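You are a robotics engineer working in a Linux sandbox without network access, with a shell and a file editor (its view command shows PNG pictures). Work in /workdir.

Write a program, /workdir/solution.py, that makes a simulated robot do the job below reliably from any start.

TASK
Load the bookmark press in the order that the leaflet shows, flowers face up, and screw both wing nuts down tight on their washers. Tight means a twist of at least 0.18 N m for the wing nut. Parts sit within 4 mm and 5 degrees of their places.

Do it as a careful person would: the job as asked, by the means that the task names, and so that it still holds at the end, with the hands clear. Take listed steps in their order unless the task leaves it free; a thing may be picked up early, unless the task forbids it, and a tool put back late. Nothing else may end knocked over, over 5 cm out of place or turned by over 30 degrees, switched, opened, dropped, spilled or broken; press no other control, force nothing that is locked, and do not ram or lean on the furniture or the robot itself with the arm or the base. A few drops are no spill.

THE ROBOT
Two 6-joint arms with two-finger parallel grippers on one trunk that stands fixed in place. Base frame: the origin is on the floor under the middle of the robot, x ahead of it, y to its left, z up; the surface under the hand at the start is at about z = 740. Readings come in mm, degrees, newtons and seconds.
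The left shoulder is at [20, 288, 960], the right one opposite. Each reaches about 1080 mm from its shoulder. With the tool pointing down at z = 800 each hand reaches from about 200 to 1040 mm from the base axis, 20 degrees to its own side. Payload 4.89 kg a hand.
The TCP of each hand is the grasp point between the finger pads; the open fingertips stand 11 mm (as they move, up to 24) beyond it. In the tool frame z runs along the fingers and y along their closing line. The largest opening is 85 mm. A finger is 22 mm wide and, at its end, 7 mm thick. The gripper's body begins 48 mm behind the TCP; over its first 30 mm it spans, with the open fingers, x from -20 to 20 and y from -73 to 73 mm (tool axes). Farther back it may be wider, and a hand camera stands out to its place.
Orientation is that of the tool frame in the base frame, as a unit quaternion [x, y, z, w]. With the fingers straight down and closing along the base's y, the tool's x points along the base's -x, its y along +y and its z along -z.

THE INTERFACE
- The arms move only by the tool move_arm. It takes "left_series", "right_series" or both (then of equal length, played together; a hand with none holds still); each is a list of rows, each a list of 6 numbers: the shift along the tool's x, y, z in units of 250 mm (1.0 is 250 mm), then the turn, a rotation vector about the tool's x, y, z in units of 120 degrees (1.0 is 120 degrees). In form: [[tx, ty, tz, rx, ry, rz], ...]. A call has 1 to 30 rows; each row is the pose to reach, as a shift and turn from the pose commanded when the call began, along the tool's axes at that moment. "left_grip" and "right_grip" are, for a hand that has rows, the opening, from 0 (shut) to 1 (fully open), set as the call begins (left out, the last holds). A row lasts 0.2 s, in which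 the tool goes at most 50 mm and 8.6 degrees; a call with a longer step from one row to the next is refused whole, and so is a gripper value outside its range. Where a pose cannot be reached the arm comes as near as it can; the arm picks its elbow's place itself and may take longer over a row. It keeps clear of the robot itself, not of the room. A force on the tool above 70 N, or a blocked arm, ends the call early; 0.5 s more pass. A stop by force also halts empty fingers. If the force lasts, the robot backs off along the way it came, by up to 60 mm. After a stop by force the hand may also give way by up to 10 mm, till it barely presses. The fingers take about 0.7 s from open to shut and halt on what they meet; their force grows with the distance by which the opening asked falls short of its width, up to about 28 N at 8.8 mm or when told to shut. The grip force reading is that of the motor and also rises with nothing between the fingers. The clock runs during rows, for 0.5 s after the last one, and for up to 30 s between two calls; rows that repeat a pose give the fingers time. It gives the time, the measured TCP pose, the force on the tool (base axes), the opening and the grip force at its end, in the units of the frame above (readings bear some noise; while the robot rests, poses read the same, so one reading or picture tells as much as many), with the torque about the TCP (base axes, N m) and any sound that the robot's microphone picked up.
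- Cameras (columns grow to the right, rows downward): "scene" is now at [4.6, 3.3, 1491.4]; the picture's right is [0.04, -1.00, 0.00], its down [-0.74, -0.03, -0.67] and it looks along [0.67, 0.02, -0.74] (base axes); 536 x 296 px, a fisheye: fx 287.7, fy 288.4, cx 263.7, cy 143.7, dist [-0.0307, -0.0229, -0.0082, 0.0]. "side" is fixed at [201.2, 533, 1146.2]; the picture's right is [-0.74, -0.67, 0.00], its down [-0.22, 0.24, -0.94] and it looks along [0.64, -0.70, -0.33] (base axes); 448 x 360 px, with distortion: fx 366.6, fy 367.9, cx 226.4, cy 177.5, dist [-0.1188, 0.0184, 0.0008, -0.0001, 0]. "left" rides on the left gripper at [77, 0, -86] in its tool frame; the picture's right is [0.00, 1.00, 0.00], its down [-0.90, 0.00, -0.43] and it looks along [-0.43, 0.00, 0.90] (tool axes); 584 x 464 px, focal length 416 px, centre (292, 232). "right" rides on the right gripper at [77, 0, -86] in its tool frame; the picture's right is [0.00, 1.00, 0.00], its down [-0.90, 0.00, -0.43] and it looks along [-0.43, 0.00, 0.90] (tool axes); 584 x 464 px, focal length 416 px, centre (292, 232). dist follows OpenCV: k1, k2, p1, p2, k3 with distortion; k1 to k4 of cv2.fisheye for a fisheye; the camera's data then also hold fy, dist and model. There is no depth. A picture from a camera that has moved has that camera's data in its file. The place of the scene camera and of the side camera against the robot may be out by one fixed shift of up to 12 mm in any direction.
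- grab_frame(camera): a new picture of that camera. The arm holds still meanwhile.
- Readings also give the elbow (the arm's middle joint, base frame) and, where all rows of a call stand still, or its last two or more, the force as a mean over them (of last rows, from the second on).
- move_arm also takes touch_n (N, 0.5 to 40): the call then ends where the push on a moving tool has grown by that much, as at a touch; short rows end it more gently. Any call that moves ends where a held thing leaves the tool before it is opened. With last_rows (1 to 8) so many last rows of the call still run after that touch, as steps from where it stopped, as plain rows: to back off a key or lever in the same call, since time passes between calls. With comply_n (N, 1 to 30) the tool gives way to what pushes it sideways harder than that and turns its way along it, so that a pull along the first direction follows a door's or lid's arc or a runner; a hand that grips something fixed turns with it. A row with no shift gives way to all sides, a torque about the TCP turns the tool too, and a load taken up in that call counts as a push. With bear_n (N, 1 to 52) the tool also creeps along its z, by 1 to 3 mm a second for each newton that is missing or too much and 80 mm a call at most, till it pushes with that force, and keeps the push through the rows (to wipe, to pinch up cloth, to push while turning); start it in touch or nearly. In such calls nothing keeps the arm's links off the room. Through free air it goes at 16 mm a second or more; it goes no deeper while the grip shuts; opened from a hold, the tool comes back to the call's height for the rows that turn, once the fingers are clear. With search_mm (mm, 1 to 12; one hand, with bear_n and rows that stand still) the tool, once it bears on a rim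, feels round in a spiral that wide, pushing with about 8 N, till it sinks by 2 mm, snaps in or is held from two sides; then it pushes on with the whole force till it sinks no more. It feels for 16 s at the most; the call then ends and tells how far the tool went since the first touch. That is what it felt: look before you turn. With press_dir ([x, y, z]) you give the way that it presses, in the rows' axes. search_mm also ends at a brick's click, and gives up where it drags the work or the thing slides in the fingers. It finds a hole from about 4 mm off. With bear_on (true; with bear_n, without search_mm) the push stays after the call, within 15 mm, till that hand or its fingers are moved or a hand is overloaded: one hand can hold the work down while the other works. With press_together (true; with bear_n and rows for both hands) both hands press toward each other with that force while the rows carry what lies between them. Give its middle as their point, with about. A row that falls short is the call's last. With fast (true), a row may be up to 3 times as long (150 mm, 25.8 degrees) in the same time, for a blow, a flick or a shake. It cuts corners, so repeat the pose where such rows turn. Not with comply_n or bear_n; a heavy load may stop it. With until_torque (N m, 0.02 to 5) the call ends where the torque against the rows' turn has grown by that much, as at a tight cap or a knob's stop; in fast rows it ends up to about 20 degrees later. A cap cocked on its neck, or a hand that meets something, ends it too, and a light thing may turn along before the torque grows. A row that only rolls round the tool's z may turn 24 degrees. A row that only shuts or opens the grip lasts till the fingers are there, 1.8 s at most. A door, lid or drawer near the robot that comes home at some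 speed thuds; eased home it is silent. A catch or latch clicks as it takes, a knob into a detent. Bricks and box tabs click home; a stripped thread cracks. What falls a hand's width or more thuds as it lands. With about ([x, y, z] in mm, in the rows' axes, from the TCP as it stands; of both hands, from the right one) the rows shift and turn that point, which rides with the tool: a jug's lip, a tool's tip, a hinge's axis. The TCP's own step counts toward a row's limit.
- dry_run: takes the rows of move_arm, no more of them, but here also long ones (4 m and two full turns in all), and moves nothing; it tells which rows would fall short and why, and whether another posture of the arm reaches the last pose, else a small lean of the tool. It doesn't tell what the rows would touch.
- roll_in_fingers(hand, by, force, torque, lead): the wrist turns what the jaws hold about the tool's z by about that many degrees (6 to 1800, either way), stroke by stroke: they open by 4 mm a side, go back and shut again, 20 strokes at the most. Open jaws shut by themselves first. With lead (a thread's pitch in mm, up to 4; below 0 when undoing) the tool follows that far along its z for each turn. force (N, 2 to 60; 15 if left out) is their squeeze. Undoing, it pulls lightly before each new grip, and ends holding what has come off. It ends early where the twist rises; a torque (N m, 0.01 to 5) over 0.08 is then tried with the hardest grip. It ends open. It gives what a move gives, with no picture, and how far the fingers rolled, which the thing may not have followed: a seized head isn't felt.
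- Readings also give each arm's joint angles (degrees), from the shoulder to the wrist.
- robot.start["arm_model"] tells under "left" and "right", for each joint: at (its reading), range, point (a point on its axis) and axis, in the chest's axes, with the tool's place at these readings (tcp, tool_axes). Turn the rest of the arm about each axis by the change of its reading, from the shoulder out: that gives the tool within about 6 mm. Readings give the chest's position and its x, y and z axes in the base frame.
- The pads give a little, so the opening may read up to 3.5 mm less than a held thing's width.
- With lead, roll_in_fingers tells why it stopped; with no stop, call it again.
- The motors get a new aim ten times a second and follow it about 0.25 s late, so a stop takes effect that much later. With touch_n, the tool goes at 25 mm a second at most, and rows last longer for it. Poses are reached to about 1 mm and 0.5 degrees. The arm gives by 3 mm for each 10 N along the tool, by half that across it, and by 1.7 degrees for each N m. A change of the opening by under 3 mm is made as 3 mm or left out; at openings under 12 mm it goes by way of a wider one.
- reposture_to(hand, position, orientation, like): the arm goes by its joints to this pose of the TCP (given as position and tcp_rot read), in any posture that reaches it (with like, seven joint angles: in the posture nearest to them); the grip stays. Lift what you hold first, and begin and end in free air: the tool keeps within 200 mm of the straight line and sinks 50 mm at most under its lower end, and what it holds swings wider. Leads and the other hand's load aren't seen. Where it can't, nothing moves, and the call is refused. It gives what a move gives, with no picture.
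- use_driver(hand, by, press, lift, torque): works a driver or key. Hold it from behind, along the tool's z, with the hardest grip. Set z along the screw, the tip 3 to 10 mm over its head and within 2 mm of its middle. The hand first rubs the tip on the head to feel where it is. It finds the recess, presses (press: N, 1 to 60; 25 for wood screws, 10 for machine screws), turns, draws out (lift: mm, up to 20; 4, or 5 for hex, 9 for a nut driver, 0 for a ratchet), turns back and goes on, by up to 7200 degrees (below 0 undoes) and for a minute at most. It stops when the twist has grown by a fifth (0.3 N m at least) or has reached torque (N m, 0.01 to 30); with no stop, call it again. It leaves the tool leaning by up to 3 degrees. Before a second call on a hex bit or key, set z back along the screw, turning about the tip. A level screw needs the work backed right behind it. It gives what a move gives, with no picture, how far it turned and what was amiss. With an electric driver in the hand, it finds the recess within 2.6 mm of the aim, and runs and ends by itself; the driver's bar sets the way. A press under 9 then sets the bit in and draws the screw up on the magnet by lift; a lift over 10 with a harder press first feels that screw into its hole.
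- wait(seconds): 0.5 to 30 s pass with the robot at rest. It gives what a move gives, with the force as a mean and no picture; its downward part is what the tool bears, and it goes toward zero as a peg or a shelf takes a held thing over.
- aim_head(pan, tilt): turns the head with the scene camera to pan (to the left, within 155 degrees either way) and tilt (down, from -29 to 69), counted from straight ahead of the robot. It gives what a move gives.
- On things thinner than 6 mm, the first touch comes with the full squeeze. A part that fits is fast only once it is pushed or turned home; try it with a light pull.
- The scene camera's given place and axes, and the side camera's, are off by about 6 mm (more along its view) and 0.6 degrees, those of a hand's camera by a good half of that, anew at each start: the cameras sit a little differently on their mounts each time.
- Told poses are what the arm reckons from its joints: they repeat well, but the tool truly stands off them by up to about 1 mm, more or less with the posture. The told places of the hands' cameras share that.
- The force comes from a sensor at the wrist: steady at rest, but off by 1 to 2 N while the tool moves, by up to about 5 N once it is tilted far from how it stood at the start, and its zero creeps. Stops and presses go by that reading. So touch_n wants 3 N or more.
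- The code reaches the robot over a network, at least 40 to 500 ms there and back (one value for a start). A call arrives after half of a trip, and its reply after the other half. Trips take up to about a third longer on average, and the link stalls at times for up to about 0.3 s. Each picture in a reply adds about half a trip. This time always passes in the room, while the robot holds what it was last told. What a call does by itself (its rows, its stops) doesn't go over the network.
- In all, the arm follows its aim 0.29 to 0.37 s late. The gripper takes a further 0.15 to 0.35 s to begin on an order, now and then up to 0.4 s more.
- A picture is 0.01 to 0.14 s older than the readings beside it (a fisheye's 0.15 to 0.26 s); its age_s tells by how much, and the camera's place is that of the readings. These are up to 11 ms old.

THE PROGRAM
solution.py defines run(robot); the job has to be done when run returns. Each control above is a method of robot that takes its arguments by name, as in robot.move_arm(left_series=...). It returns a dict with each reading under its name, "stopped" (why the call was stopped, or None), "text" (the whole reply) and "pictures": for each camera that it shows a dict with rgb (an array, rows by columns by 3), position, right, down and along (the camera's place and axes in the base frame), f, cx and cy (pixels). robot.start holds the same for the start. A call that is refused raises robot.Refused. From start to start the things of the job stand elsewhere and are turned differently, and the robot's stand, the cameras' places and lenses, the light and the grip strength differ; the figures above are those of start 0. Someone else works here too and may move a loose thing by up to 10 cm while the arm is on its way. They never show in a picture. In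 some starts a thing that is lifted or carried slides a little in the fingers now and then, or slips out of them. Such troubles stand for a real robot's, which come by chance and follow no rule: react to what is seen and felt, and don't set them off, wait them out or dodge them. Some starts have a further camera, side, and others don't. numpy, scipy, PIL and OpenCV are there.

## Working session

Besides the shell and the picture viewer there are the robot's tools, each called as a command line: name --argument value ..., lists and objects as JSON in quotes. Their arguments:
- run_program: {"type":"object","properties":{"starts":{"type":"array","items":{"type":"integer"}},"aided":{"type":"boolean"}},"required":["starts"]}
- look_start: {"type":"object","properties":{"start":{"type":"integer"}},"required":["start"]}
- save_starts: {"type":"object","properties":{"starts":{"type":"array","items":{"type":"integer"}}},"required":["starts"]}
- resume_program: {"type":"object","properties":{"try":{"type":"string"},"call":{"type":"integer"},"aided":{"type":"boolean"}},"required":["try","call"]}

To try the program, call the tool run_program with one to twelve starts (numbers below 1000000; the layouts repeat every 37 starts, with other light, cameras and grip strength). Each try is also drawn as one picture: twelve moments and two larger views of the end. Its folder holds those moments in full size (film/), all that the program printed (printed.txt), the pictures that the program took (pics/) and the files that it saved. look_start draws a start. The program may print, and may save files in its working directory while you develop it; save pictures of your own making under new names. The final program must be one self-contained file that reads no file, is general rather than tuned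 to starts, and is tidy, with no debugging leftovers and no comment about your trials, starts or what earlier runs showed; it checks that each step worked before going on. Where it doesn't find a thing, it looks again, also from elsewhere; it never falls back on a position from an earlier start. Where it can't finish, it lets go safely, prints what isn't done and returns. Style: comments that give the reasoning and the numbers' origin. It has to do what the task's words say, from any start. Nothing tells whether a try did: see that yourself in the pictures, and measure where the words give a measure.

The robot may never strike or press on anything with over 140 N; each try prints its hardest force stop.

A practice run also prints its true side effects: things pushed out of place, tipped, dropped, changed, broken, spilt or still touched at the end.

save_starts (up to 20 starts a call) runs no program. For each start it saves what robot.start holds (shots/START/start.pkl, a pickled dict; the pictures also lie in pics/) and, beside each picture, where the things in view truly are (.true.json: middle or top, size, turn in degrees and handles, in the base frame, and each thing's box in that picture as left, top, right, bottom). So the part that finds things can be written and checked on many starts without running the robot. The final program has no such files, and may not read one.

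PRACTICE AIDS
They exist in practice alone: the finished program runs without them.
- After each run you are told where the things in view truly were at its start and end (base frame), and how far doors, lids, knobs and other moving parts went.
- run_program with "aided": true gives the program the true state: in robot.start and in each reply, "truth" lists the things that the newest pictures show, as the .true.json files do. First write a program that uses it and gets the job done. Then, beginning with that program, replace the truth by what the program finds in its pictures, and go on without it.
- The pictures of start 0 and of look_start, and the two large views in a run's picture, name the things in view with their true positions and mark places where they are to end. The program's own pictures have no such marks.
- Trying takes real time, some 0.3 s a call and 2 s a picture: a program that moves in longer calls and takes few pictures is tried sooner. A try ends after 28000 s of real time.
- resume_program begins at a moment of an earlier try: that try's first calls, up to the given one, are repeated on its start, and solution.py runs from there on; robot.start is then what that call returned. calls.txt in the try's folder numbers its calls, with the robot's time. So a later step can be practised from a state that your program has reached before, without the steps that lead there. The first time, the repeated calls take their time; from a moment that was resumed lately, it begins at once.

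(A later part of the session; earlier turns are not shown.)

```bash
cd /workdir; cat > dev/mont.py <<'E'
import sys,cv2,numpy as np
def mont(files,out,cols,scale=1.0,crop=None):
    ims=[]
    for f in files:
        im=cv2.imread(f) if isinstance(f,str) else f
        if crop: im=im[crop[1]:crop[3],crop[0]:crop[2]]
        if scale!=1: im=cv2.resize(im,None,fx=scale,fy=scale,interpolation=cv2.INTER_CUBIC if scale>1 else cv2.INTER_AREA)
        ims.append(im)
    h=max(i.shape[0] for i in ims); w=max(i.shape[1] for i in ims)
    rows=(len(ims)+cols-1)//cols
    M=np.zeros((rows*h,cols*w,3),np.uint8)
    for k,i in enumerate(ims):
        M[k//cols*h:k//cols*h+i.shape[0],k%cols*w:k%cols*w+i.shape[1]]=i
    cv2.imwrite(out,M)
if __name__=='__main__':
    mont(sys.argv[4:],sys.argv[1],int(sys.argv[2]),float(sys.argv[3]))
E
python3 dev/mont.py tmp/m.png 3 1 $(for s in 0 1 2 3 4 5 6 7 8 9 10 11; do echo shots/$s/pics/000_scene.png; done)
```

```text
(no output)
```

View /workdir/tmp/m.png

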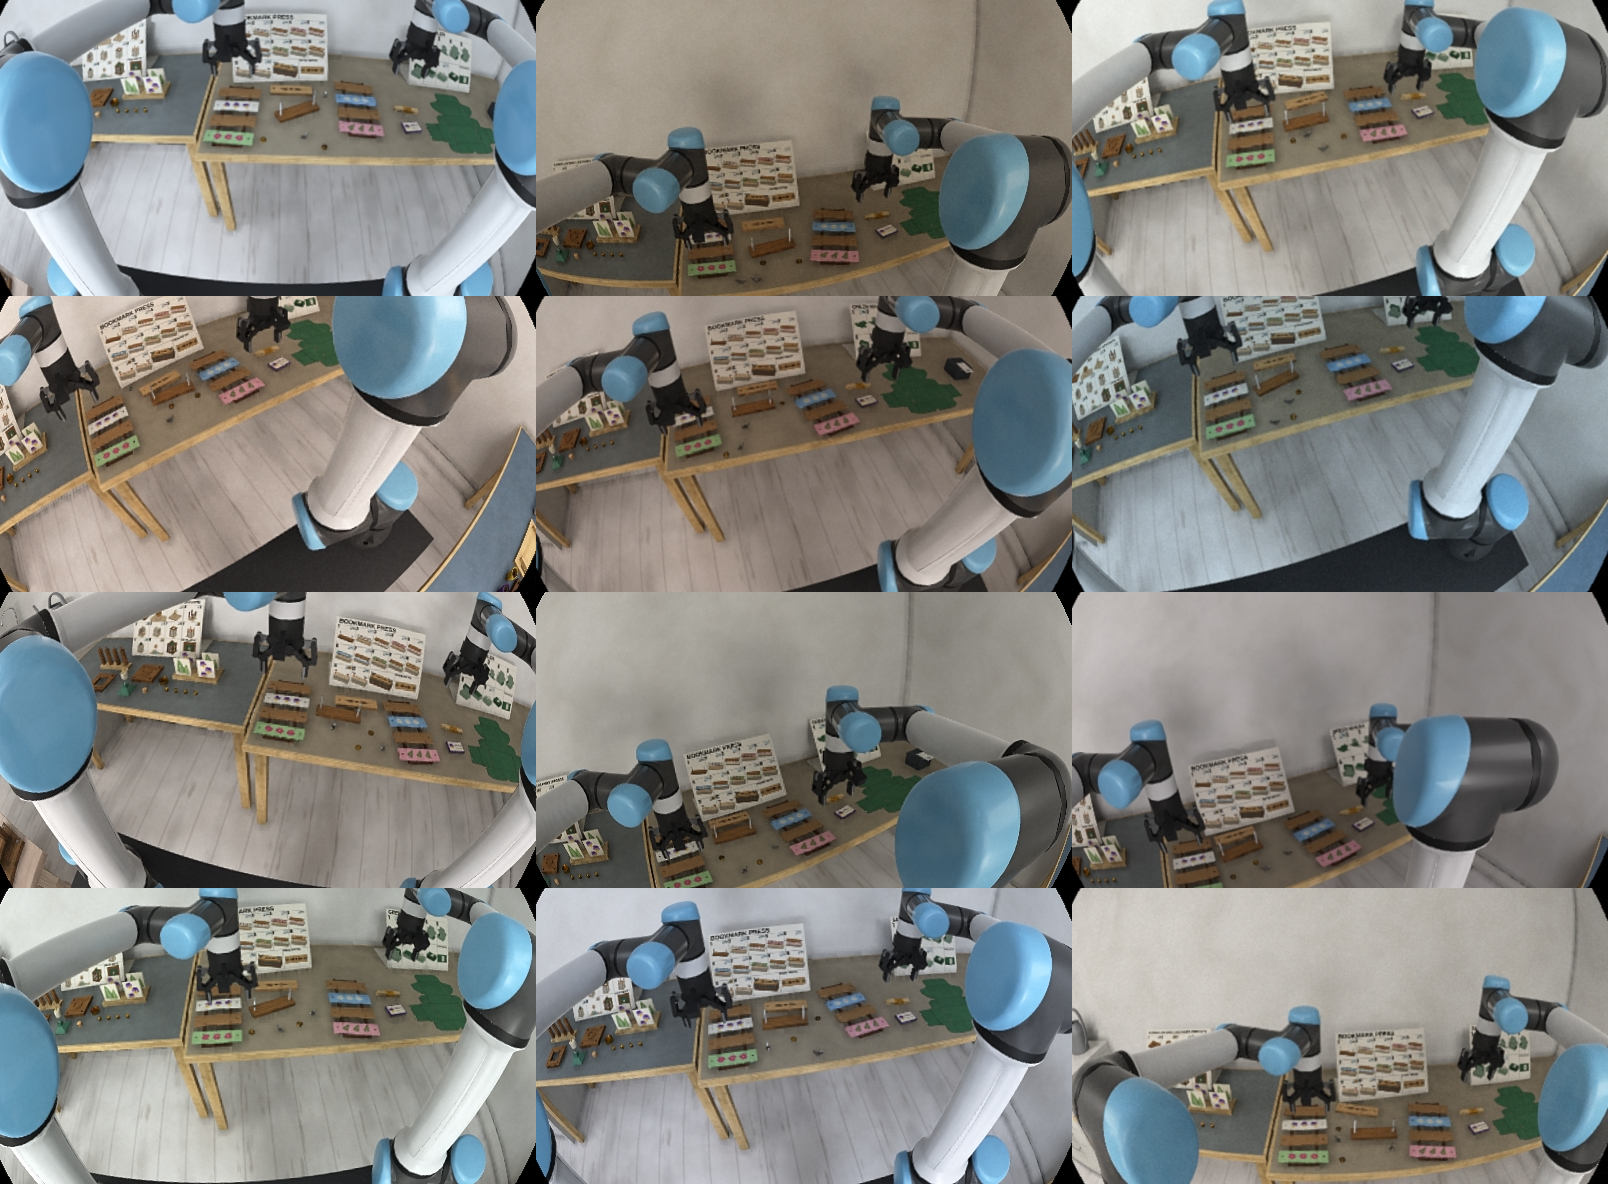

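```bash
cd /workdir; python3 dev/mont.py tmp/m.png 4 1 $(for s in 0 1 2 3 18 19 31 34; do echo shots/$s/pics/000_side.png; done)
cat > dev/lib0.py <<'E'
import numpy as np, pickle
from scipy.spatial.transform import Rotation as Rot, Slerp
class Arm:
    def __init__(s,robot,side):
        s.r=robot; s.side=side; s.upd(robot.start); s.p=s.mp.copy(); s.R=s.mR.copy()
    def upd(s,o):
        s.o=o; s.mp=np.array(o[s.side+'_position'],float); s.mR=Rot.from_quat(o[s.side+'_tcp_rot']).as_matrix()
    def go(s,p,R=None,step=45,grip=None,hold=0,**kw):
        R=s.R if R is None else R; p=np.array(p,float)
        while True:
            d=s.R.T@(p-s.p); rv=Rot.from_matrix(s.R.T@R).as_rotvec()
            n=max(1,int(np.ceil(np.linalg.norm(d)/step)),int(np.ceil(np.degrees(np.linalg.norm(rv))/8)))
            m=min(n,30-hold)
            rows=[list(d*k/n/250)+list(np.degrees(rv)*k/n/120) for k in range(1,m+1)]
            rows+=[rows[-1]]*hold
            a={s.side+'_series':[[float(v) for v in r] for r in rows]}
            if grip is not None: a[s.side+'_grip']=float(np.clip(grip/85,0,1))
            o=s.r.move_arm(**a,**kw); s.upd(o)
            s.p=s.p+s.R@d*m/n; s.R=s.R@Rot.from_rotvec(rv*m/n).as_matrix()
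            if o['stopped']:
                print('stopped',o['stopped']); s.p=s.mp.copy(); s.R=s.mR.copy(); return o
            if m==n: return o
def down(yaw=0,pitch=0):
    return Rot.from_euler('z',yaw,degrees=True).as_matrix()@Rot.from_euler('y',-pitch,degrees=True).as_matrix()@np.diag([-1.,1,-1])
E
cat dev/lib0.py > solution.py; cat >> solution.py <<'E'
def run(robot):
    L=Arm(robot,'left'); R=Arm(robot,'right')
    o=L.go([800,-20,1000],down(0,25)); print(o['text']); print(o.keys(), o['pictures'].keys())
    o=robot.grab_frame(camera='left'); print(o['text'],o.keys())
    o=L.go([880,-60,950],down(0,35)); print(o['text'])
    robot.grab_frame(camera='left')
    o=L.go([800,-80,920],down(0,0)); print(o['text'])
    robot.grab_frame(camera='left')
E
```

```text
(no output)
```

View /workdir/tmp/m.png

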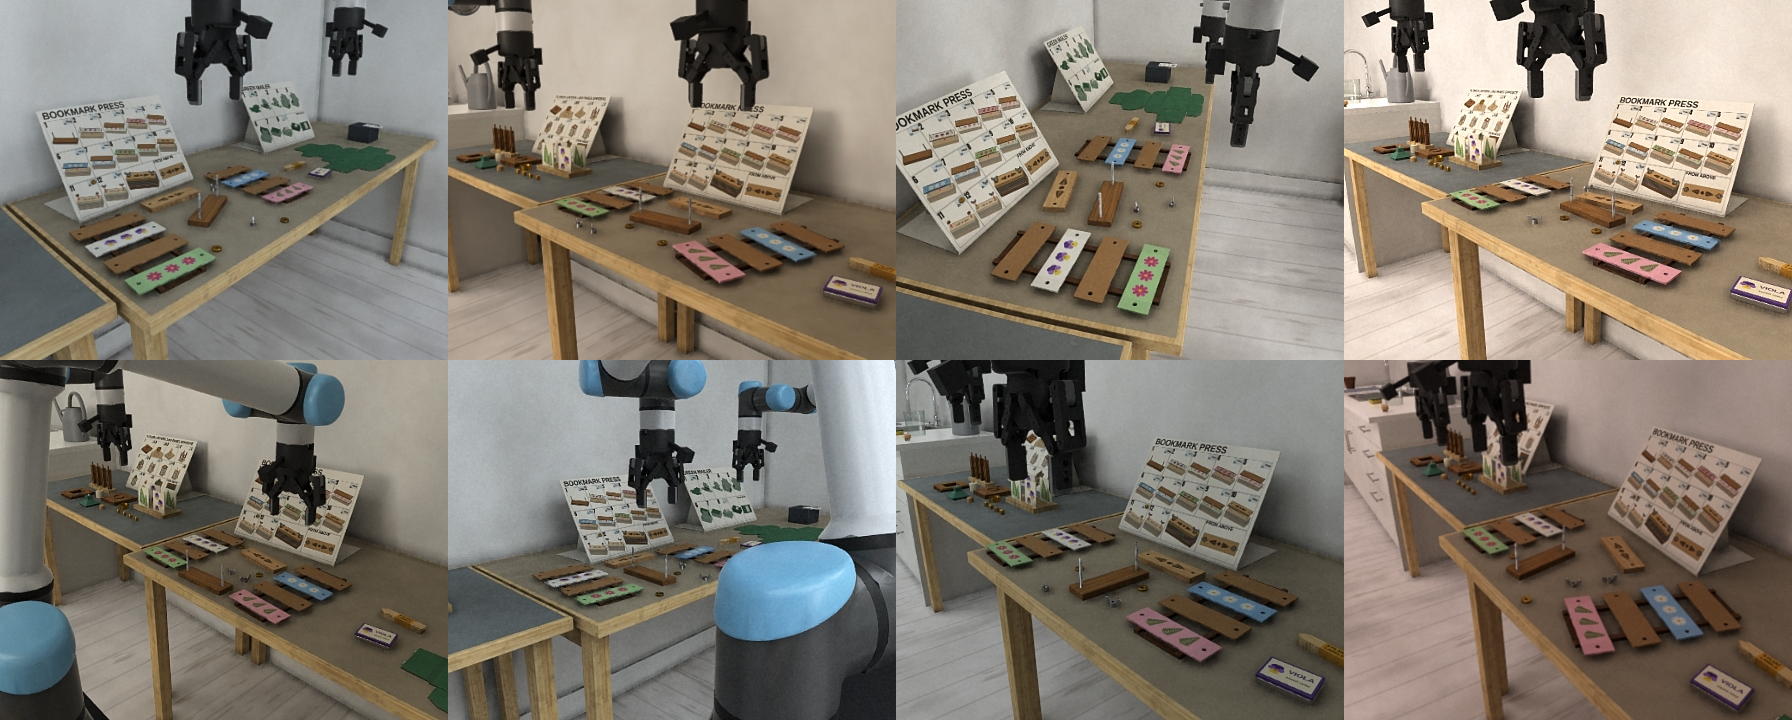

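run_program --starts '[0]' --aided true

```text
start 0: the program ran to its end; ended at 7 s after 6 calls; force stops 0; side effects: none; picture: runs/003_start0/film.png
truly, at the start (base frame, mm): press base middle [827.0, -82.0, 781.0], turned -63.0 degrees; white blotter middle [847.0, 157.0, 751.0], turned -92.0 degrees; cover card middle [931.0, 152.0, 751.0], turned -94.0 degrees; pink blotter middle [739.0, -324.0, 751.0], turned -95.0 degrees; cover card middle [824.0, -330.0, 751.0], turned -93.0 degrees; blue blotter middle [909.0, -336.0, 751.0], turned -93.0 degrees; cover card middle [994.0, -342.0, 751.0], turned -95.0 degrees; green blotter middle [677.0, 167.0, 751.0], turned -94.0 degrees; cover card middle [762.0, 162.0, 751.0], turned -92.0 degrees; top board middle [958.0, -62.0, 747.0], turned -91.0 degrees; thick washer middle [677.0, 44.0, 743.0], turned 7.0 degrees; thick washer middle [649.0, -171.0, 743.0], turned 60.0 degrees; wing nut middle [695.0, -102.0, 749.0], turned -49.0 degrees; wing nut middle [933.0, -206.0, 749.0], turned 165.0 degrees; batten rest middle [809.0, 159.0, 744.0], turned -93.0 degrees; viola seed tin middle [758.0, -550.0, 748.0], turned -82.0 degrees
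truly, at the end (base frame, mm): press base middle [827.0, -82.0, 781.0], turned -63.0 degrees; white blotter middle [847.0, 157.0, 751.0], turned -92.0 degrees; cover card middle [931.0, 152.0, 751.0], turned -94.0 degrees; pink blotter middle [739.0, -324.0, 751.0], turned -95.0 degrees; cover card middle [824.0, -330.0, 751.0], turned -93.0 degrees; blue blotter middle [909.0, -336.0, 751.0], turned -93.0 degrees; cover card middle [994.0, -342.0, 751.0], turned -95.0 degrees; green blotter middle [677.0, 167.0, 751.0], turned -94.0 degrees; cover card middle [762.0, 162.0, 751.0], turned -92.0 degrees; top board middle [958.0, -62.0, 747.0], turned -91.0 degrees; thick washer middle [677.0, 44.0, 743.0], turned 7.0 degrees; thick washer middle [649.0, -171.0, 743.0], turned 60.0 degrees; wing nut middle [695.0, -102.0, 749.0], turned -49.0 degrees; wing nut middle [933.0, -206.0, 749.0], turned 165.0 degrees; batten rest middle [809.0, 159.0, 744.0], turned -93.0 degrees; batten rest middle [871.0, -333.0, 744.0], turned -94.0 degrees
6, 0.6, 0.1]
right_torque: [-0.12, 0.11, 0.01]
right_finger_gap: 85.1
right_grasp_force: 0.2
right_joint angles: [-8.2, 7.1, 0.0, 88.7, 96.0, 90.3, -8.3]
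right_elbow: [113.0, -421.0, 1382.0]
left joints allow a turn about the tool's z of: [190.0, -150.0]
chest position: [-0.2, 0.0, 960.0]
chest axes: [[1.0, -0.0001, 0.0001], [0.0001, 1.0, 0.0], [-0.0001, 0.0, 1.0]]
head pan, tilt: [2.1, 48.1]
dict_keys(['stopped', 'text', 'time_s', 'left_position', 'left_tcp_rot', 'left_ft_force', 'left_torque', 'left_finger_gap', 'left_grasp_force', 'left_joint angles', 'left_elbow', 'right_position', 'right_tcp_rot', 'right_ft_force', 'right_torque', 'right_finger_gap', 'right_grasp_force', 'right_joint angles', 'right_elbow', "left joints allow a turn about the tool's z of", 'chest position', 'chest axes', 'head pan, tilt', 'truth', 'pictures']) dict_keys([])
taken dict_keys(['stopped', 'text', 'taken', 'truth', 'pictures'])
time_s: 4.0
left_position: [879.4, -60.9, 949.9]
left_tcp_rot: [0.002, 0.954, -0.001, 0.3]
left_ft_force: [-0.1, -0.6, 0.4]
left_torque: [0.05, 0.0, 0.07]
left_finger_gap: 85.1
left_grasp_force: 0.1
left_joint angles: [25.9, 57.3, 0.0, 46.7, 136.1, 104.3, 21.6]
left_elbow: [378.1, 257.0, 1189.9]
right_position: [616.8, -366.0, 1100.2]
right_tcp_rot: [-0.001, 1.0, -0.003, 0.002]
right_ft_force: [0.0, 0.6, -0.4]
right_torque: [-0.13, 0.03, 0.01]
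right_finger_gap: 85.1
right_grasp_force: 0.1
right_joint angles: [-8.2, 7.2, 0.0, 88.7, 96.0, 90.3, -8.3]
right_elbow: [113.0, -421.0, 1382.0]
left joints allow a turn about the tool's z of: [190.0, -150.0]
chest position: [-0.2, 0.0, 960.0]
chest axes: [[1.0, -0.0001, 0.0001], [0.0001, 1.0, 0.0], [-0.0001, 0.0, 1.0]]
head pan, tilt: [2.1, 48.1]
time_s: 6.5
left_position: [799.5, -80.5, 920.5]
left_tcp_rot: [0.002, 1.0, 0.001, 0.002]
left_ft_force: [0.5, 0.0, 0.2]
left_torque: [-0.01, 0.07, 0.0]
left_finger_gap: 85.1
left_grasp_force: 0.0
left_joint angles: [25.5, 67.4, 0.0, 16.9, 84.4, 90.1, 25.3]
left_elbow: [411.0, 245.0, 1123.0]
right_position: [617.0, -365.9, 1100.1]
right_tcp_rot: [-0.001, 1.0, -0.003, 0.002]
right_ft_force: [0.2, 0.3, -0.7]
right_torque: [-0.08, 0.03, 0.0]
right_finger_gap: 85.1
right_grasp_force: 0.1
right_joint angles: [-8.2, 7.2, 0.0, 88.7, 96.0, 90.3, -8.3]
right_elbow: [113.0, -421.0, 1382.0]
left joints allow a turn about the tool's z of: [200.0, -150.0]
chest position: [-0.1, 0.0, 960.0]
chest axes: [[1.0, 0.0, 0.0], [0.0, 1.0, 0.0], [0.0, 0.0, 1.0]]
head pan, tilt: [2.1, 48.1]
```

```bash
cd /workdir; ls runs/003_start0 runs/003_start0/*/; cat runs/003_start0/calls.txt; python3 dev/mont.py tmp/m.png 2 1.6 runs/003_start0/pics/*left.png
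```

```text
runs/003_start0:
calls.txt
film
film.png
pics
printed.txt
solution.py

runs/003_start0/film/:
00_0s.png
01_0s.png
02_0s.png
03_6s.png
04_6s.png
05_6s.png
06_6s.png
07_6s.png
08_6s.png
09_7s.png
10_7s.png
11_7s.png

runs/003_start0/pics/:
000_left.json
000_left.png
000_right.json
000_right.png
000_scene.json
000_scene.png
000_side.json
000_side.png
002_left.json
002_left.png
004_left.json
004_left.png
007_left.json
007_left.png
1 2.0 s move_arm
2 2.3 s grab_frame
3 4.0 s move_arm
4 4.4 s grab_frame
5 6.5 s move_arm
6 6.8 s grab_frame
```

View /workdir/tmp/m.png

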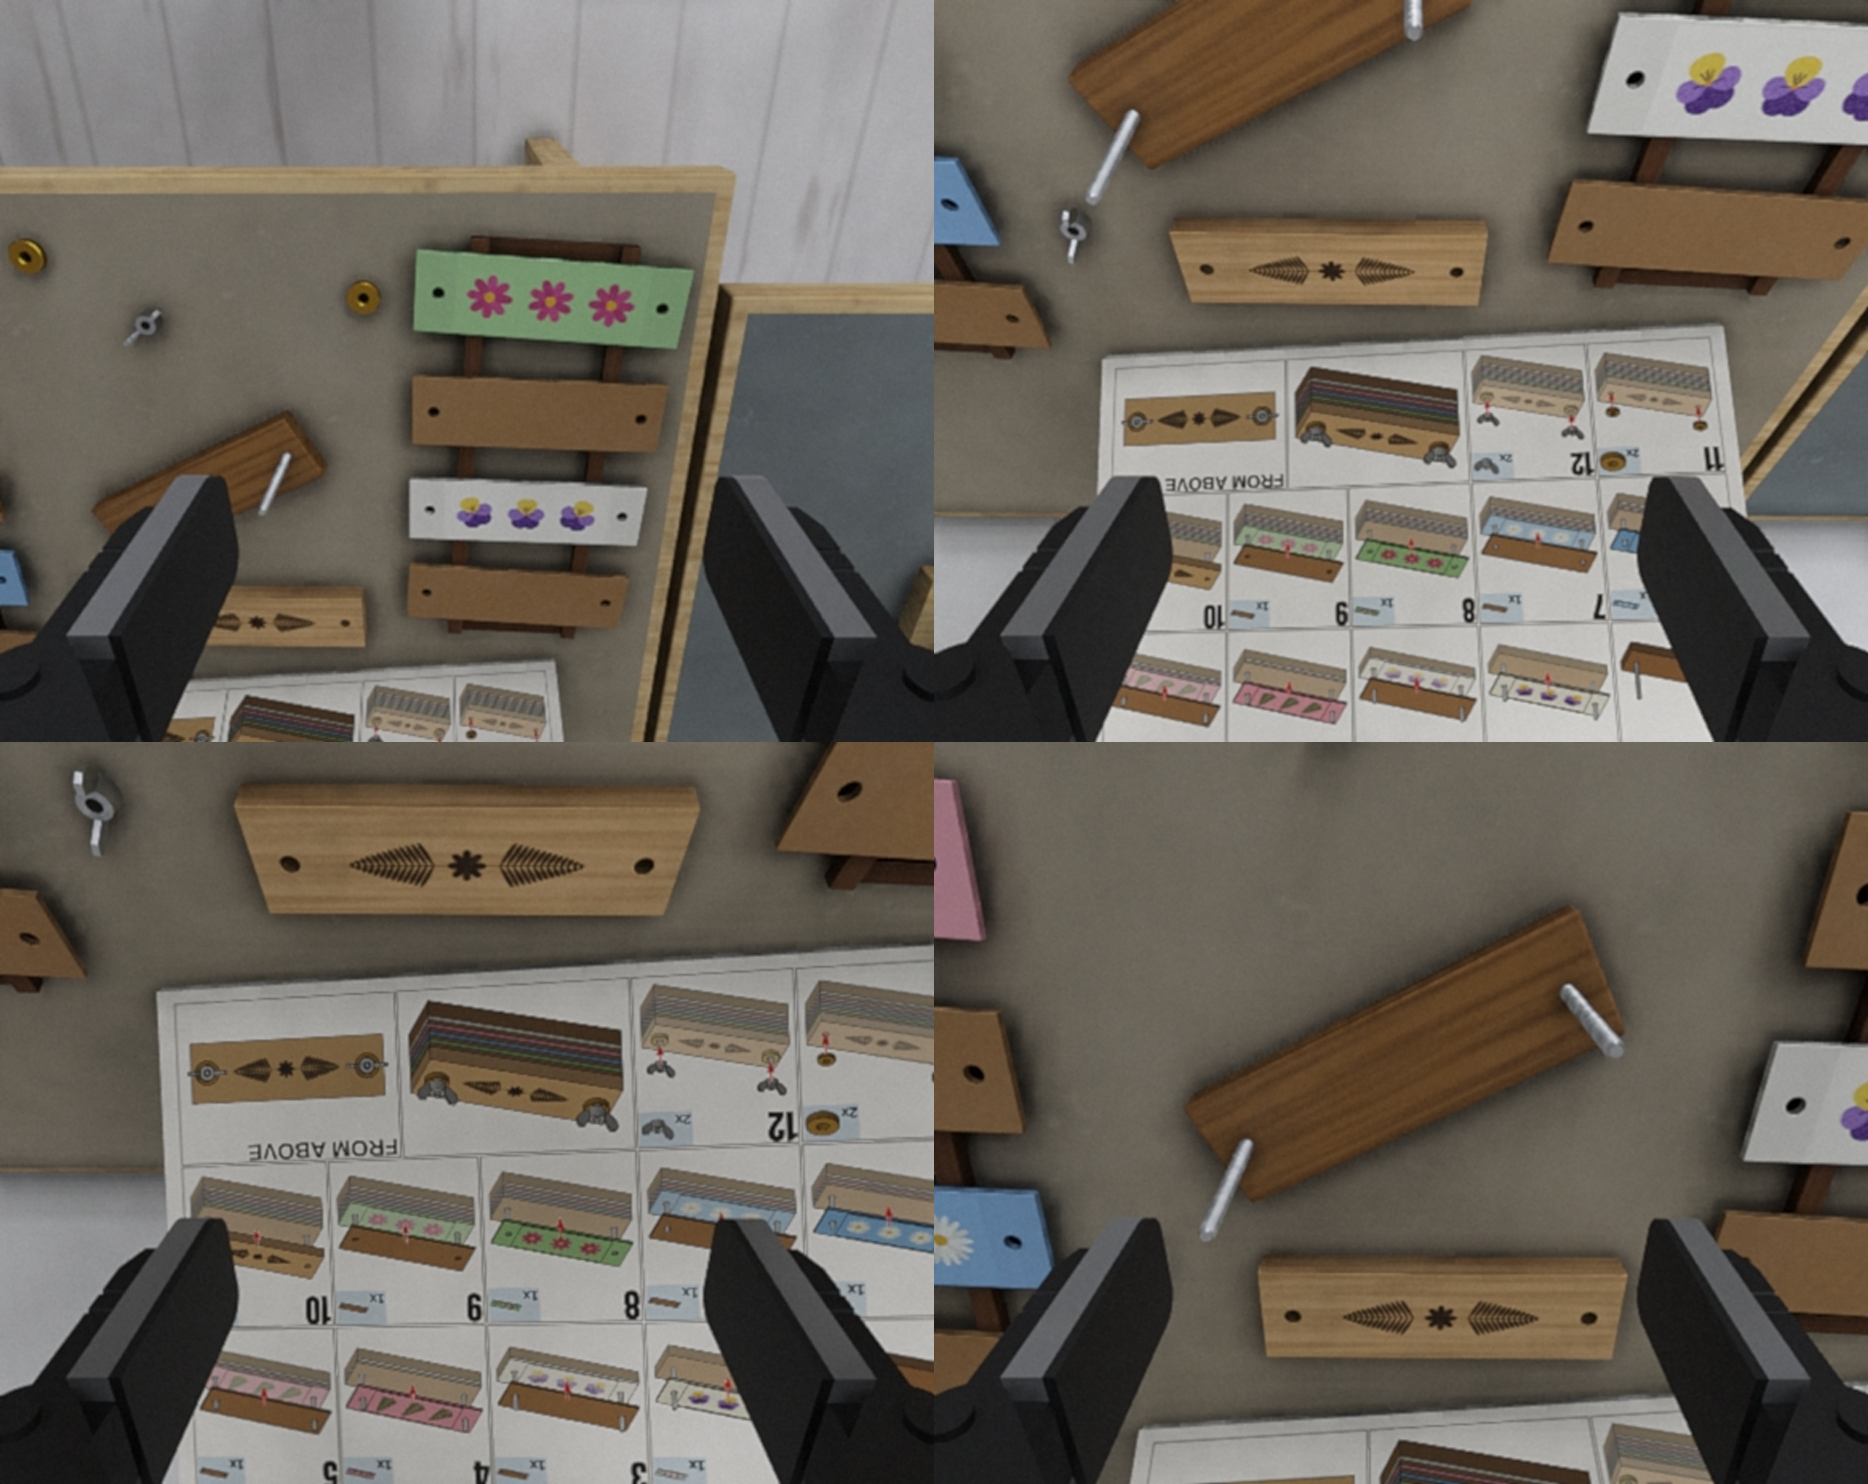

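```bash
cd /workdir; cat dev/lib0.py > solution.py; cat >> solution.py <<'E'
def run(robot):
    L=Arm(robot,'left'); R=Arm(robot,'right')
    log=[]
    def shot(A,name):
        g=robot.grab_frame(camera=A.side); log.append((name,A.mp.copy(),A.mR.copy(),g['pictures'][A.side],g.get('truth')))
    L.go([695,-102,900],down(0,0)); L.go([695,-102,790],down(0,0)); shot(L,'nut')
    L.go([695,-102,790],down(-49,0)); shot(L,'nut')
    L.go([695,-102,790],down(41,0)); shot(L,'nut')
    L.go([677,44,790],down(0,0)); shot(L,'washer')
    L.go([700,0,870],down(0,0))
    L.go([793,-16,850],down(0,0)); shot(L,'stud')
    L.go([793,-16,850],down(0,25)); shot(L,'stud')
    L.go([827,-82,870],down(-63,0)); shot(L,'base')
    L.go([827,-82,920],down(-63,0)); shot(L,'base')
    L.go([847,157,900],down(-92,0)); shot(L,'white')
    L.go([847,157,800],down(-92,0)); shot(L,'white')
    L.go([847,157,785],down(-92,0),grip=68,hold=4); shot(L,'white')
    pickle.dump(log,open('log.pkl','wb'))
E
```

```text
(no output)
```

run_program --starts '[0]' --aided true

```text
start 0: the program ran to its end; ended at 34 s after 24 calls; force stops 0; side effects: none; picture: runs/004_start0/film.png
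truly, at the start (base frame, mm): press base middle [827.0, -82.0, 781.0], turned -63.0 degrees; white blotter middle [847.0, 157.0, 751.0], turned -92.0 degrees; cover card middle [931.0, 152.0, 751.0], turned -94.0 degrees; pink blotter middle [739.0, -324.0, 751.0], turned -95.0 degrees; cover card middle [824.0, -330.0, 751.0], turned -93.0 degrees; blue blotter middle [909.0, -336.0, 751.0], turned -93.0 degrees; cover card middle [994.0, -342.0, 751.0], turned -95.0 degrees; green blotter middle [677.0, 167.0, 751.0], turned -94.0 degrees; cover card middle [762.0, 162.0, 751.0], turned -92.0 degrees; top board middle [958.0, -62.0, 747.0], turned -91.0 degrees; thick washer middle [677.0, 44.0, 743.0], turned 7.0 degrees; thick washer middle [649.0, -171.0, 743.0], turned 60.0 degrees; wing nut middle [695.0, -102.0, 749.0], turned -49.0 degrees; wing nut middle [933.0, -206.0, 749.0], turned 165.0 degrees; batten rest middle [809.0, 159.0, 744.0], turned -93.0 degrees; viola seed tin middle [758.0, -550.0, 748.0], turned -82.0 degrees
truly, at the end (base frame, mm): press base middle [827.0, -82.0, 781.0], turned -63.0 degrees; white blotter middle [847.0, 157.0, 751.0], turned -92.0 degrees; cover card middle [931.0, 152.0, 751.0], turned -94.0 degrees; pink blotter middle [739.0, -324.0, 751.0], turned -95.0 degrees; cover card middle [824.0, -330.0, 751.0], turned -93.0 degrees; blue blotter middle [909.0, -336.0, 751.0], turned -93.0 degrees; cover card middle [994.0, -342.0, 751.0], turned -95.0 degrees; green blotter middle [677.0, 167.0, 751.0], turned -94.0 degrees; cover card middle [761.0, 162.0, 751.0], turned -92.0 degrees; top board middle [958.0, -62.0, 747.0], turned -91.0 degrees; thick washer middle [677.0, 44.0, 743.0], turned 7.0 degrees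; thick washer middle [649.0, -171.0, 743.0], turned 60.0 degrees; wing nut middle [695.0, -102.0, 749.0], turned -49.0 degrees; wing nut middle [933.0, -206.0, 749.0], turned 165.0 degrees; batten rest middle [809.0, 159.0, 744.0], turned -93.0 degrees; leaflet middle [1126.0, -13.0, 873.0], turned -85.0 degrees
```

```bash
cd /workdir; ls runs/004_start0; python3 dev/mont.py tmp/m.png 3 1 $(ls runs/004_start0/pics/*left.png | tail -n +2)
```

```text
calls.txt
film
film.png
log.pkl
pics
printed.txt
solution.py
```

View /workdir/tmp/m.png

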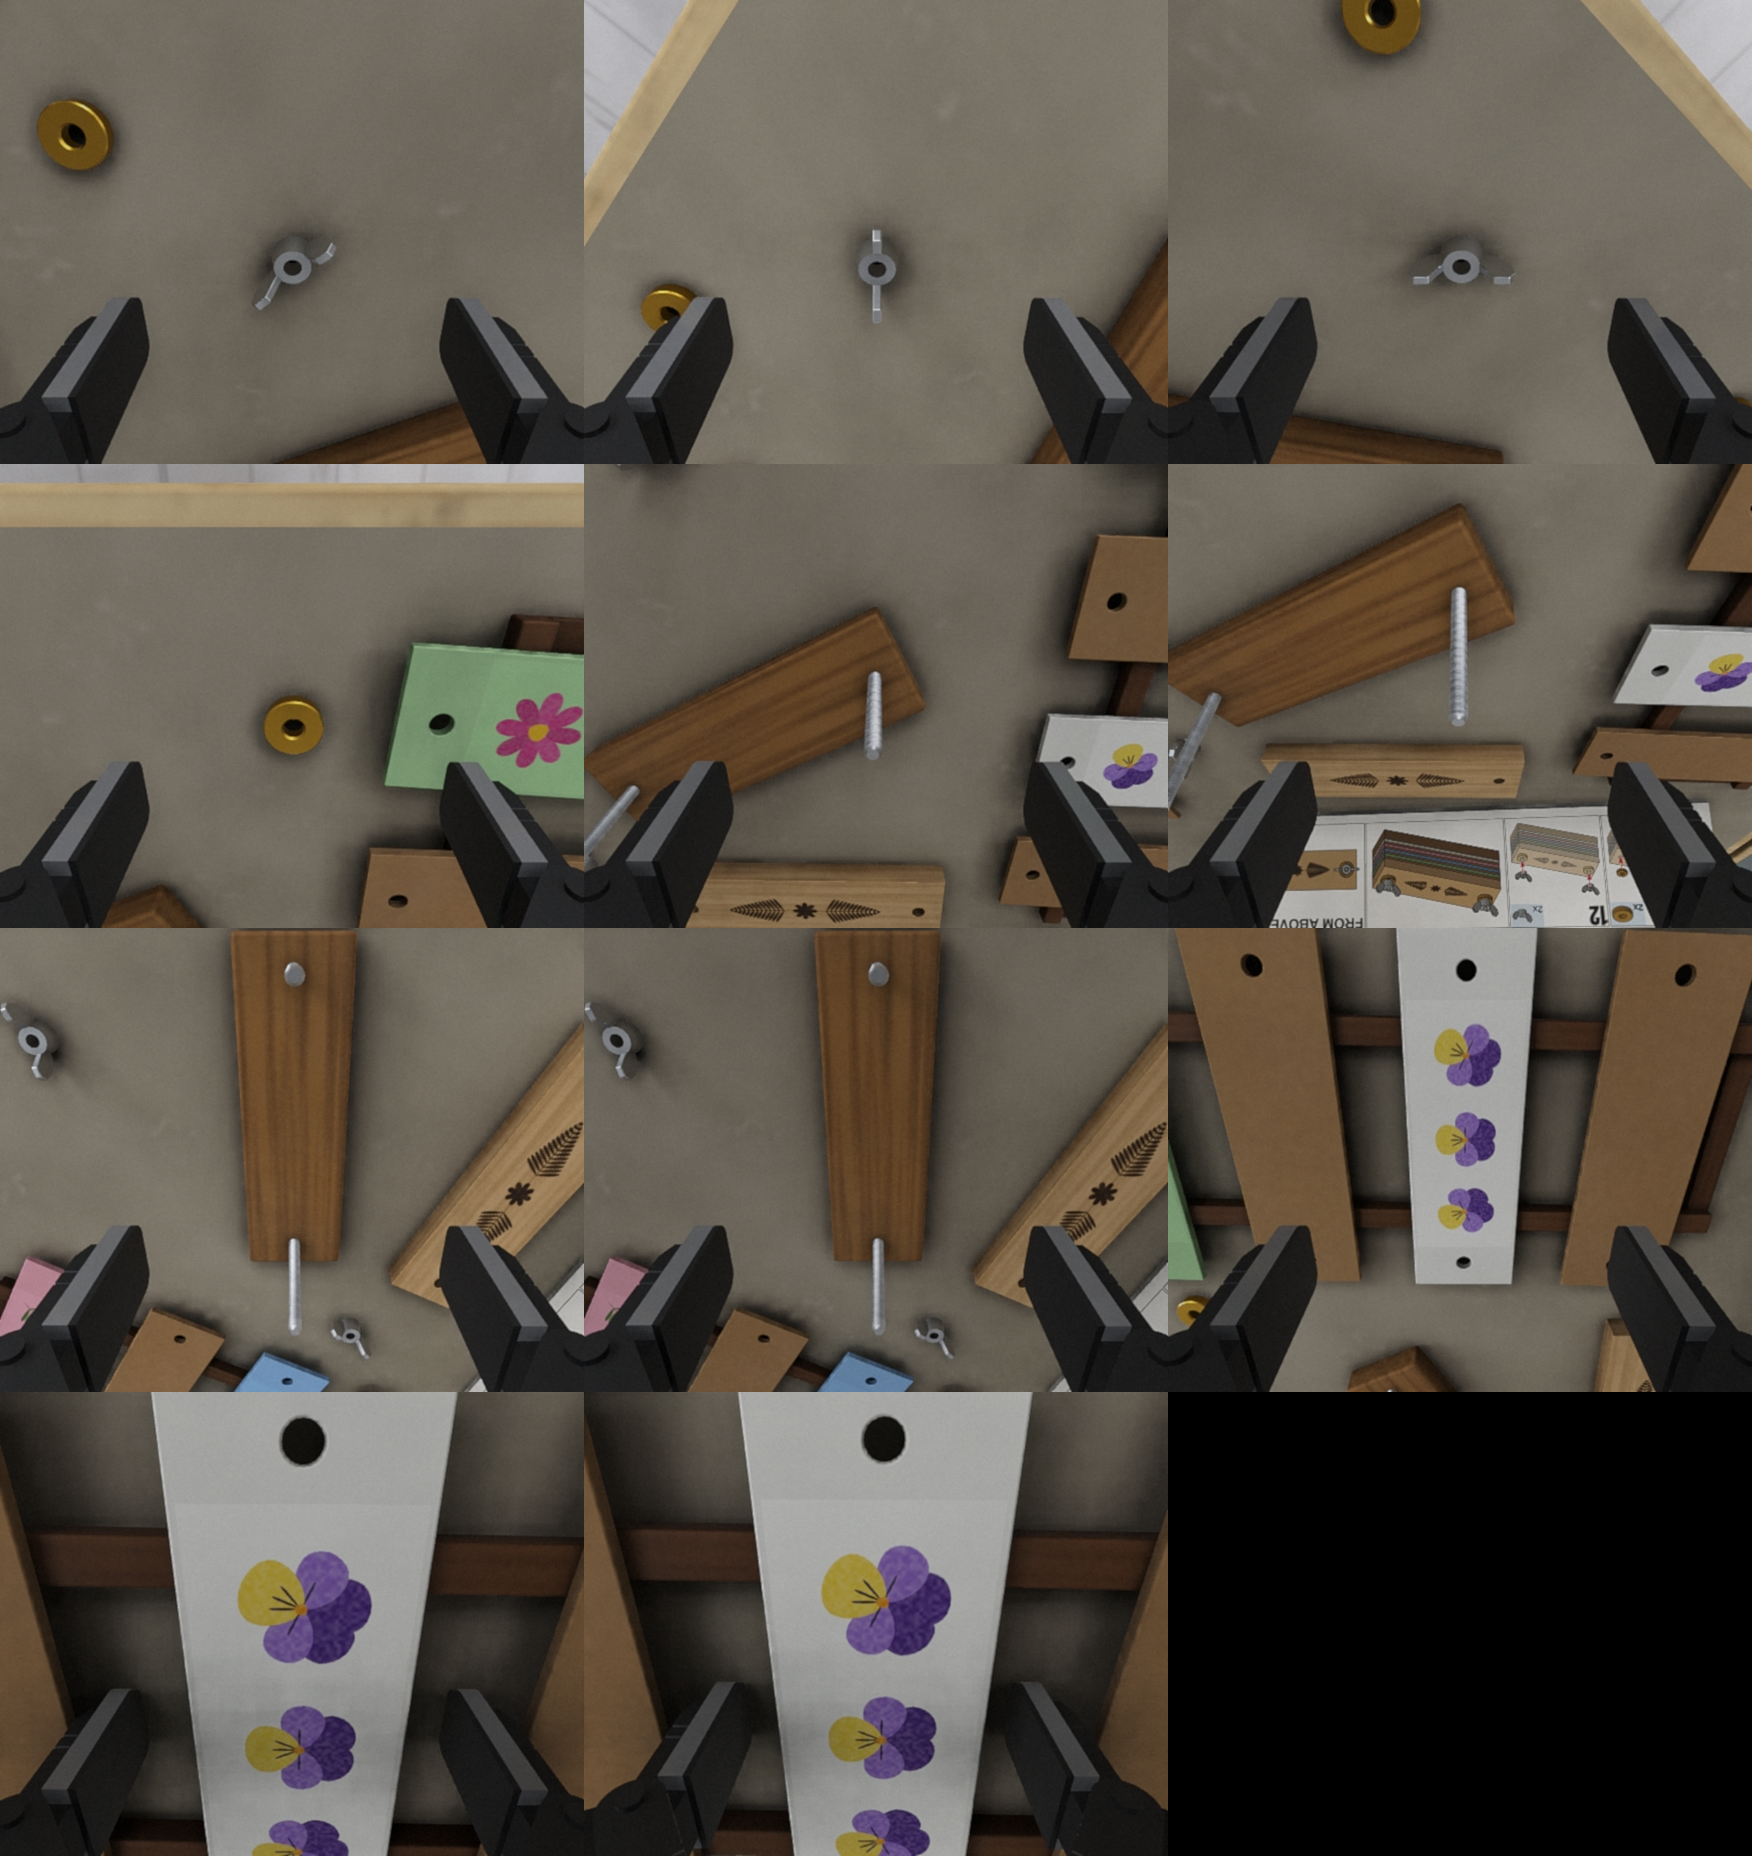

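```bash
cd /workdir; cat runs/004_start0/calls.txt | tr '\n' ';'; python3 -c "
import pickle,numpy as np
from scipy.spatial.transform import Rotation as Rot
np.set_printoptions(precision=2,suppress=True)
for n,p,R,c,t in pickle.load(open('runs/004_start0/log.pkl','rb')):
    print(n,p,Rot.from_matrix(R@np.diag([-1,1,-1])).as_euler('xyz',degrees=True),R.T@(c['position']-p),c['age_s'], R.T@c['along']*100,R.T@c['right']*100)
"
```

```text
1 3.1 s move_arm;2 5.4 s move_arm;3 5.8 s grab_frame;4 8.3 s move_arm;5 8.6 s grab_frame;6 12.1 s move_arm;7 12.4 s grab_frame;8 14.7 s move_arm;9 15.0 s grab_frame;10 16.7 s move_arm;11 18.2 s move_arm;12 18.6 s grab_frame;13 20.5 s move_arm;14 20.8 s grab_frame;15 23.9 s move_arm;16 24.2 s grab_frame;17 25.5 s move_arm;18 25.8 s grab_frame;19 28.4 s move_arm;20 28.7 s grab_frame;21 30.4 s move_arm;22 30.7 s grab_frame;23 33.6 s move_arm;24 34.0 s grab_frame;nut [ 694.7 -101.6  790.8] [ 0.    0.   -0.11] [ 77.7   -0.56 -86.3 ] 0.106 [-42.89  -0.01  90.33] [  0.08 100.     0.06]
nut [ 694.8 -101.8  790.4] [ -0.1   -0.05 -49.18] [ 77.08  -0.91 -86.26] 0.107 [-42.92  -0.05  90.32] [ 0.05 99.99  0.09]
nut [ 695.  -101.9  790.6] [ 0.    0.   40.86] [ 77.73   0.33 -86.1 ] 0.122 [-43.02   0.17  90.27] [  0.2 100.   -0.1]
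washer [676.4  44.1 790.4] [-0.34 -0.23  0.  ] [ 77.35  -0.62 -86.41] 0.112 [-42.91   0.23  90.32] [  0.15 100.    -0.18]
stud [792.  -15.9 850.7] [-0.11  0.11  0.11] [ 77.67  -0.22 -85.94] 0.133 [-43.08   0.    90.24] [ -0. 100.   0.]
stud [793.1 -16.2 850.8] [  0.   -24.96   0.  ] [ 77.9   -0.7  -86.44] 0.13 [-42.97   0.13  90.29] [ -0.01 100.    -0.15]
base [825.1 -81.1 869.5] [  0.24  -0.39 -63.19] [ 77.19  -1.   -86.53] 0.127 [-42.99  -0.02  90.29] [  0.08 100.     0.05]
base [825.1 -81.  869.8] [  0.24  -0.39 -63.09] [ 77.1   -0.91 -86.23] 0.112 [-43.    -0.06  90.28] [ -0.05 100.     0.04]
white [844.7 158.2 848.9] [  0.17  -0.16 -92.11] [ 76.56  -1.08 -86.22] 0.129 [-42.85   0.06  90.36] [  0.08 100.01  -0.03]
white [845.2 157.6 750.6] [  0.08  -0.08 -91.94] [ 76.39  -0.77 -86.41] 0.126 [-42.98  -0.25  90.28] [ -0.15 100.     0.19]
white [845.7 157.3 753.9] [  0.     0.   -92.11] [ 76.52  -0.91 -86.4 ] 0.112 [-43.05  -0.02  90.26] [  0.06 100.01   0.04]
```

```bash
cd /workdir; cat > dev/truth.py <<'E'
import json,pickle,numpy as np
def things(s):
    th={}
    for c in ['scene','left','right','side']:
        try: d=json.load(open(f'/workdir/shots/{s}/pics/000_{c}.true.json'))
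        except: continue
        for x in d['things']: th[(x['name'],tuple(x['centre']))]=x
    return [th[k] for k in sorted(th)]
E
cat > dev/reach.py <<'E'
from truth import *
from PIL import Image,ImageDraw
W=300;H=230;sc=0.3
M=Image.new('RGB',(W*6,H*7),'white')
for s in range(37):
    out=[];im=Image.new('RGB',(W,H),'white');d=ImageDraw.Draw(im)
    P=lambda x,y:((350-y)*sc,(1200-x)*sc)
    for sy in(420,-420):
        d.line([P(60+920*np.cos(a),sy+920*np.sin(a)) for a in np.linspace(-1.3,1.3,60)],fill='red' if sy>0 else 'blue')
    for x in things(s):
        c=np.array(x['centre'][:2]);dl=np.linalg.norm(c-[60,420]);dr=np.linalg.norm(c-[60,-420])
        a=np.radians(x['yaw']);u=np.array([np.cos(a),np.sin(a)]);v=np.array([-u[1],u[0]])
        pts=[P(*(c+u*i*x['size'][0]/2+v*j*x['size'][1]/2)) for i,j in((1,1),(1,-1),(-1,-1),(-1,1))]
        col={'press':'black','top':'orange','cover':'brown','white':'gray','thick':'gold','wing':'purple','batten':None,'viola':None}.get(x['name'].split()[0],x['name'].split()[0])
        d.polygon(pts,fill=col,outline='black' if col is None else col)
        if x['name']=='press base': out.append(f"base L{dl:.0f} R{dr:.0f}")
        elif min(dl,dr)>915 and x['name'] not in('batten rest',): out.append(f"{x['name'].split()[0]} {min(dl,dr):.0f}")
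    print(s,len(things(s)),out)
    d.text((3,3),str(s),fill='black'); d.rectangle([0,0,W-1,H-1],outline='gray'); M.paste(im,(s%6*W,s//6*H))
M.save('/workdir/tmp/m.png')
E
cd dev; python3 reach.py
```

```text
0 16 ['cover 937', 'base L917 R838', 'top 967']
1 16 ['cover 974', 'base L924 R795', 'top 935']
2 16 ['cover 938', 'base L936 R817', 'top 931']
3 16 ['cover 960', 'base L1009 R818', 'wing 1000']
4 15 ['cover 970', 'base L977 R897', 'top 1003']
5 16 ['cover 923', 'base L929 R837', 'top 952']
6 16 ['cover 930', 'base L922 R835']
7 16 ['cover 965', 'base L1036 R825']
8 16 ['cover 954', 'base L968 R834', 'top 922']
9 16 ['cover 924', 'base L918 R825', 'top 932']
10 16 ['cover 927', 'cover 932', 'base L935 R831', 'top 915']
11 16 ['cover 929', 'base L934 R779', 'top 934']
12 16 ['base L917 R832', 'thick 979', 'top 965']
13 16 ['cover 923', 'base L923 R804', 'top 922']
14 16 ['base L886 R799']
15 15 ['cover 931', 'base L976 R837', 'top 971']
16 16 ['cover 917', 'base L895 R796', 'thick 967']
17 16 ['cover 946', 'base L946 R838', 'top 958']
18 16 ['base L772 R704', 'thick 945']
19 16 ['cover 974', 'base L869 R785', 'top 916']
20 16 ['cover 944', 'base L944 R828']
21 15 ['base L934 R845', 'top 928']Traceback (most recent call last):
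  File "/workdir/dev/reach.py", line 12, in <module>
    a=np.radians(x['yaw']);u=np.array([np.cos(a),np.sin(a)]);v=np.array([-u[1],u[0]])
                 ~^^^^^^^
KeyError: 'yaw'
```

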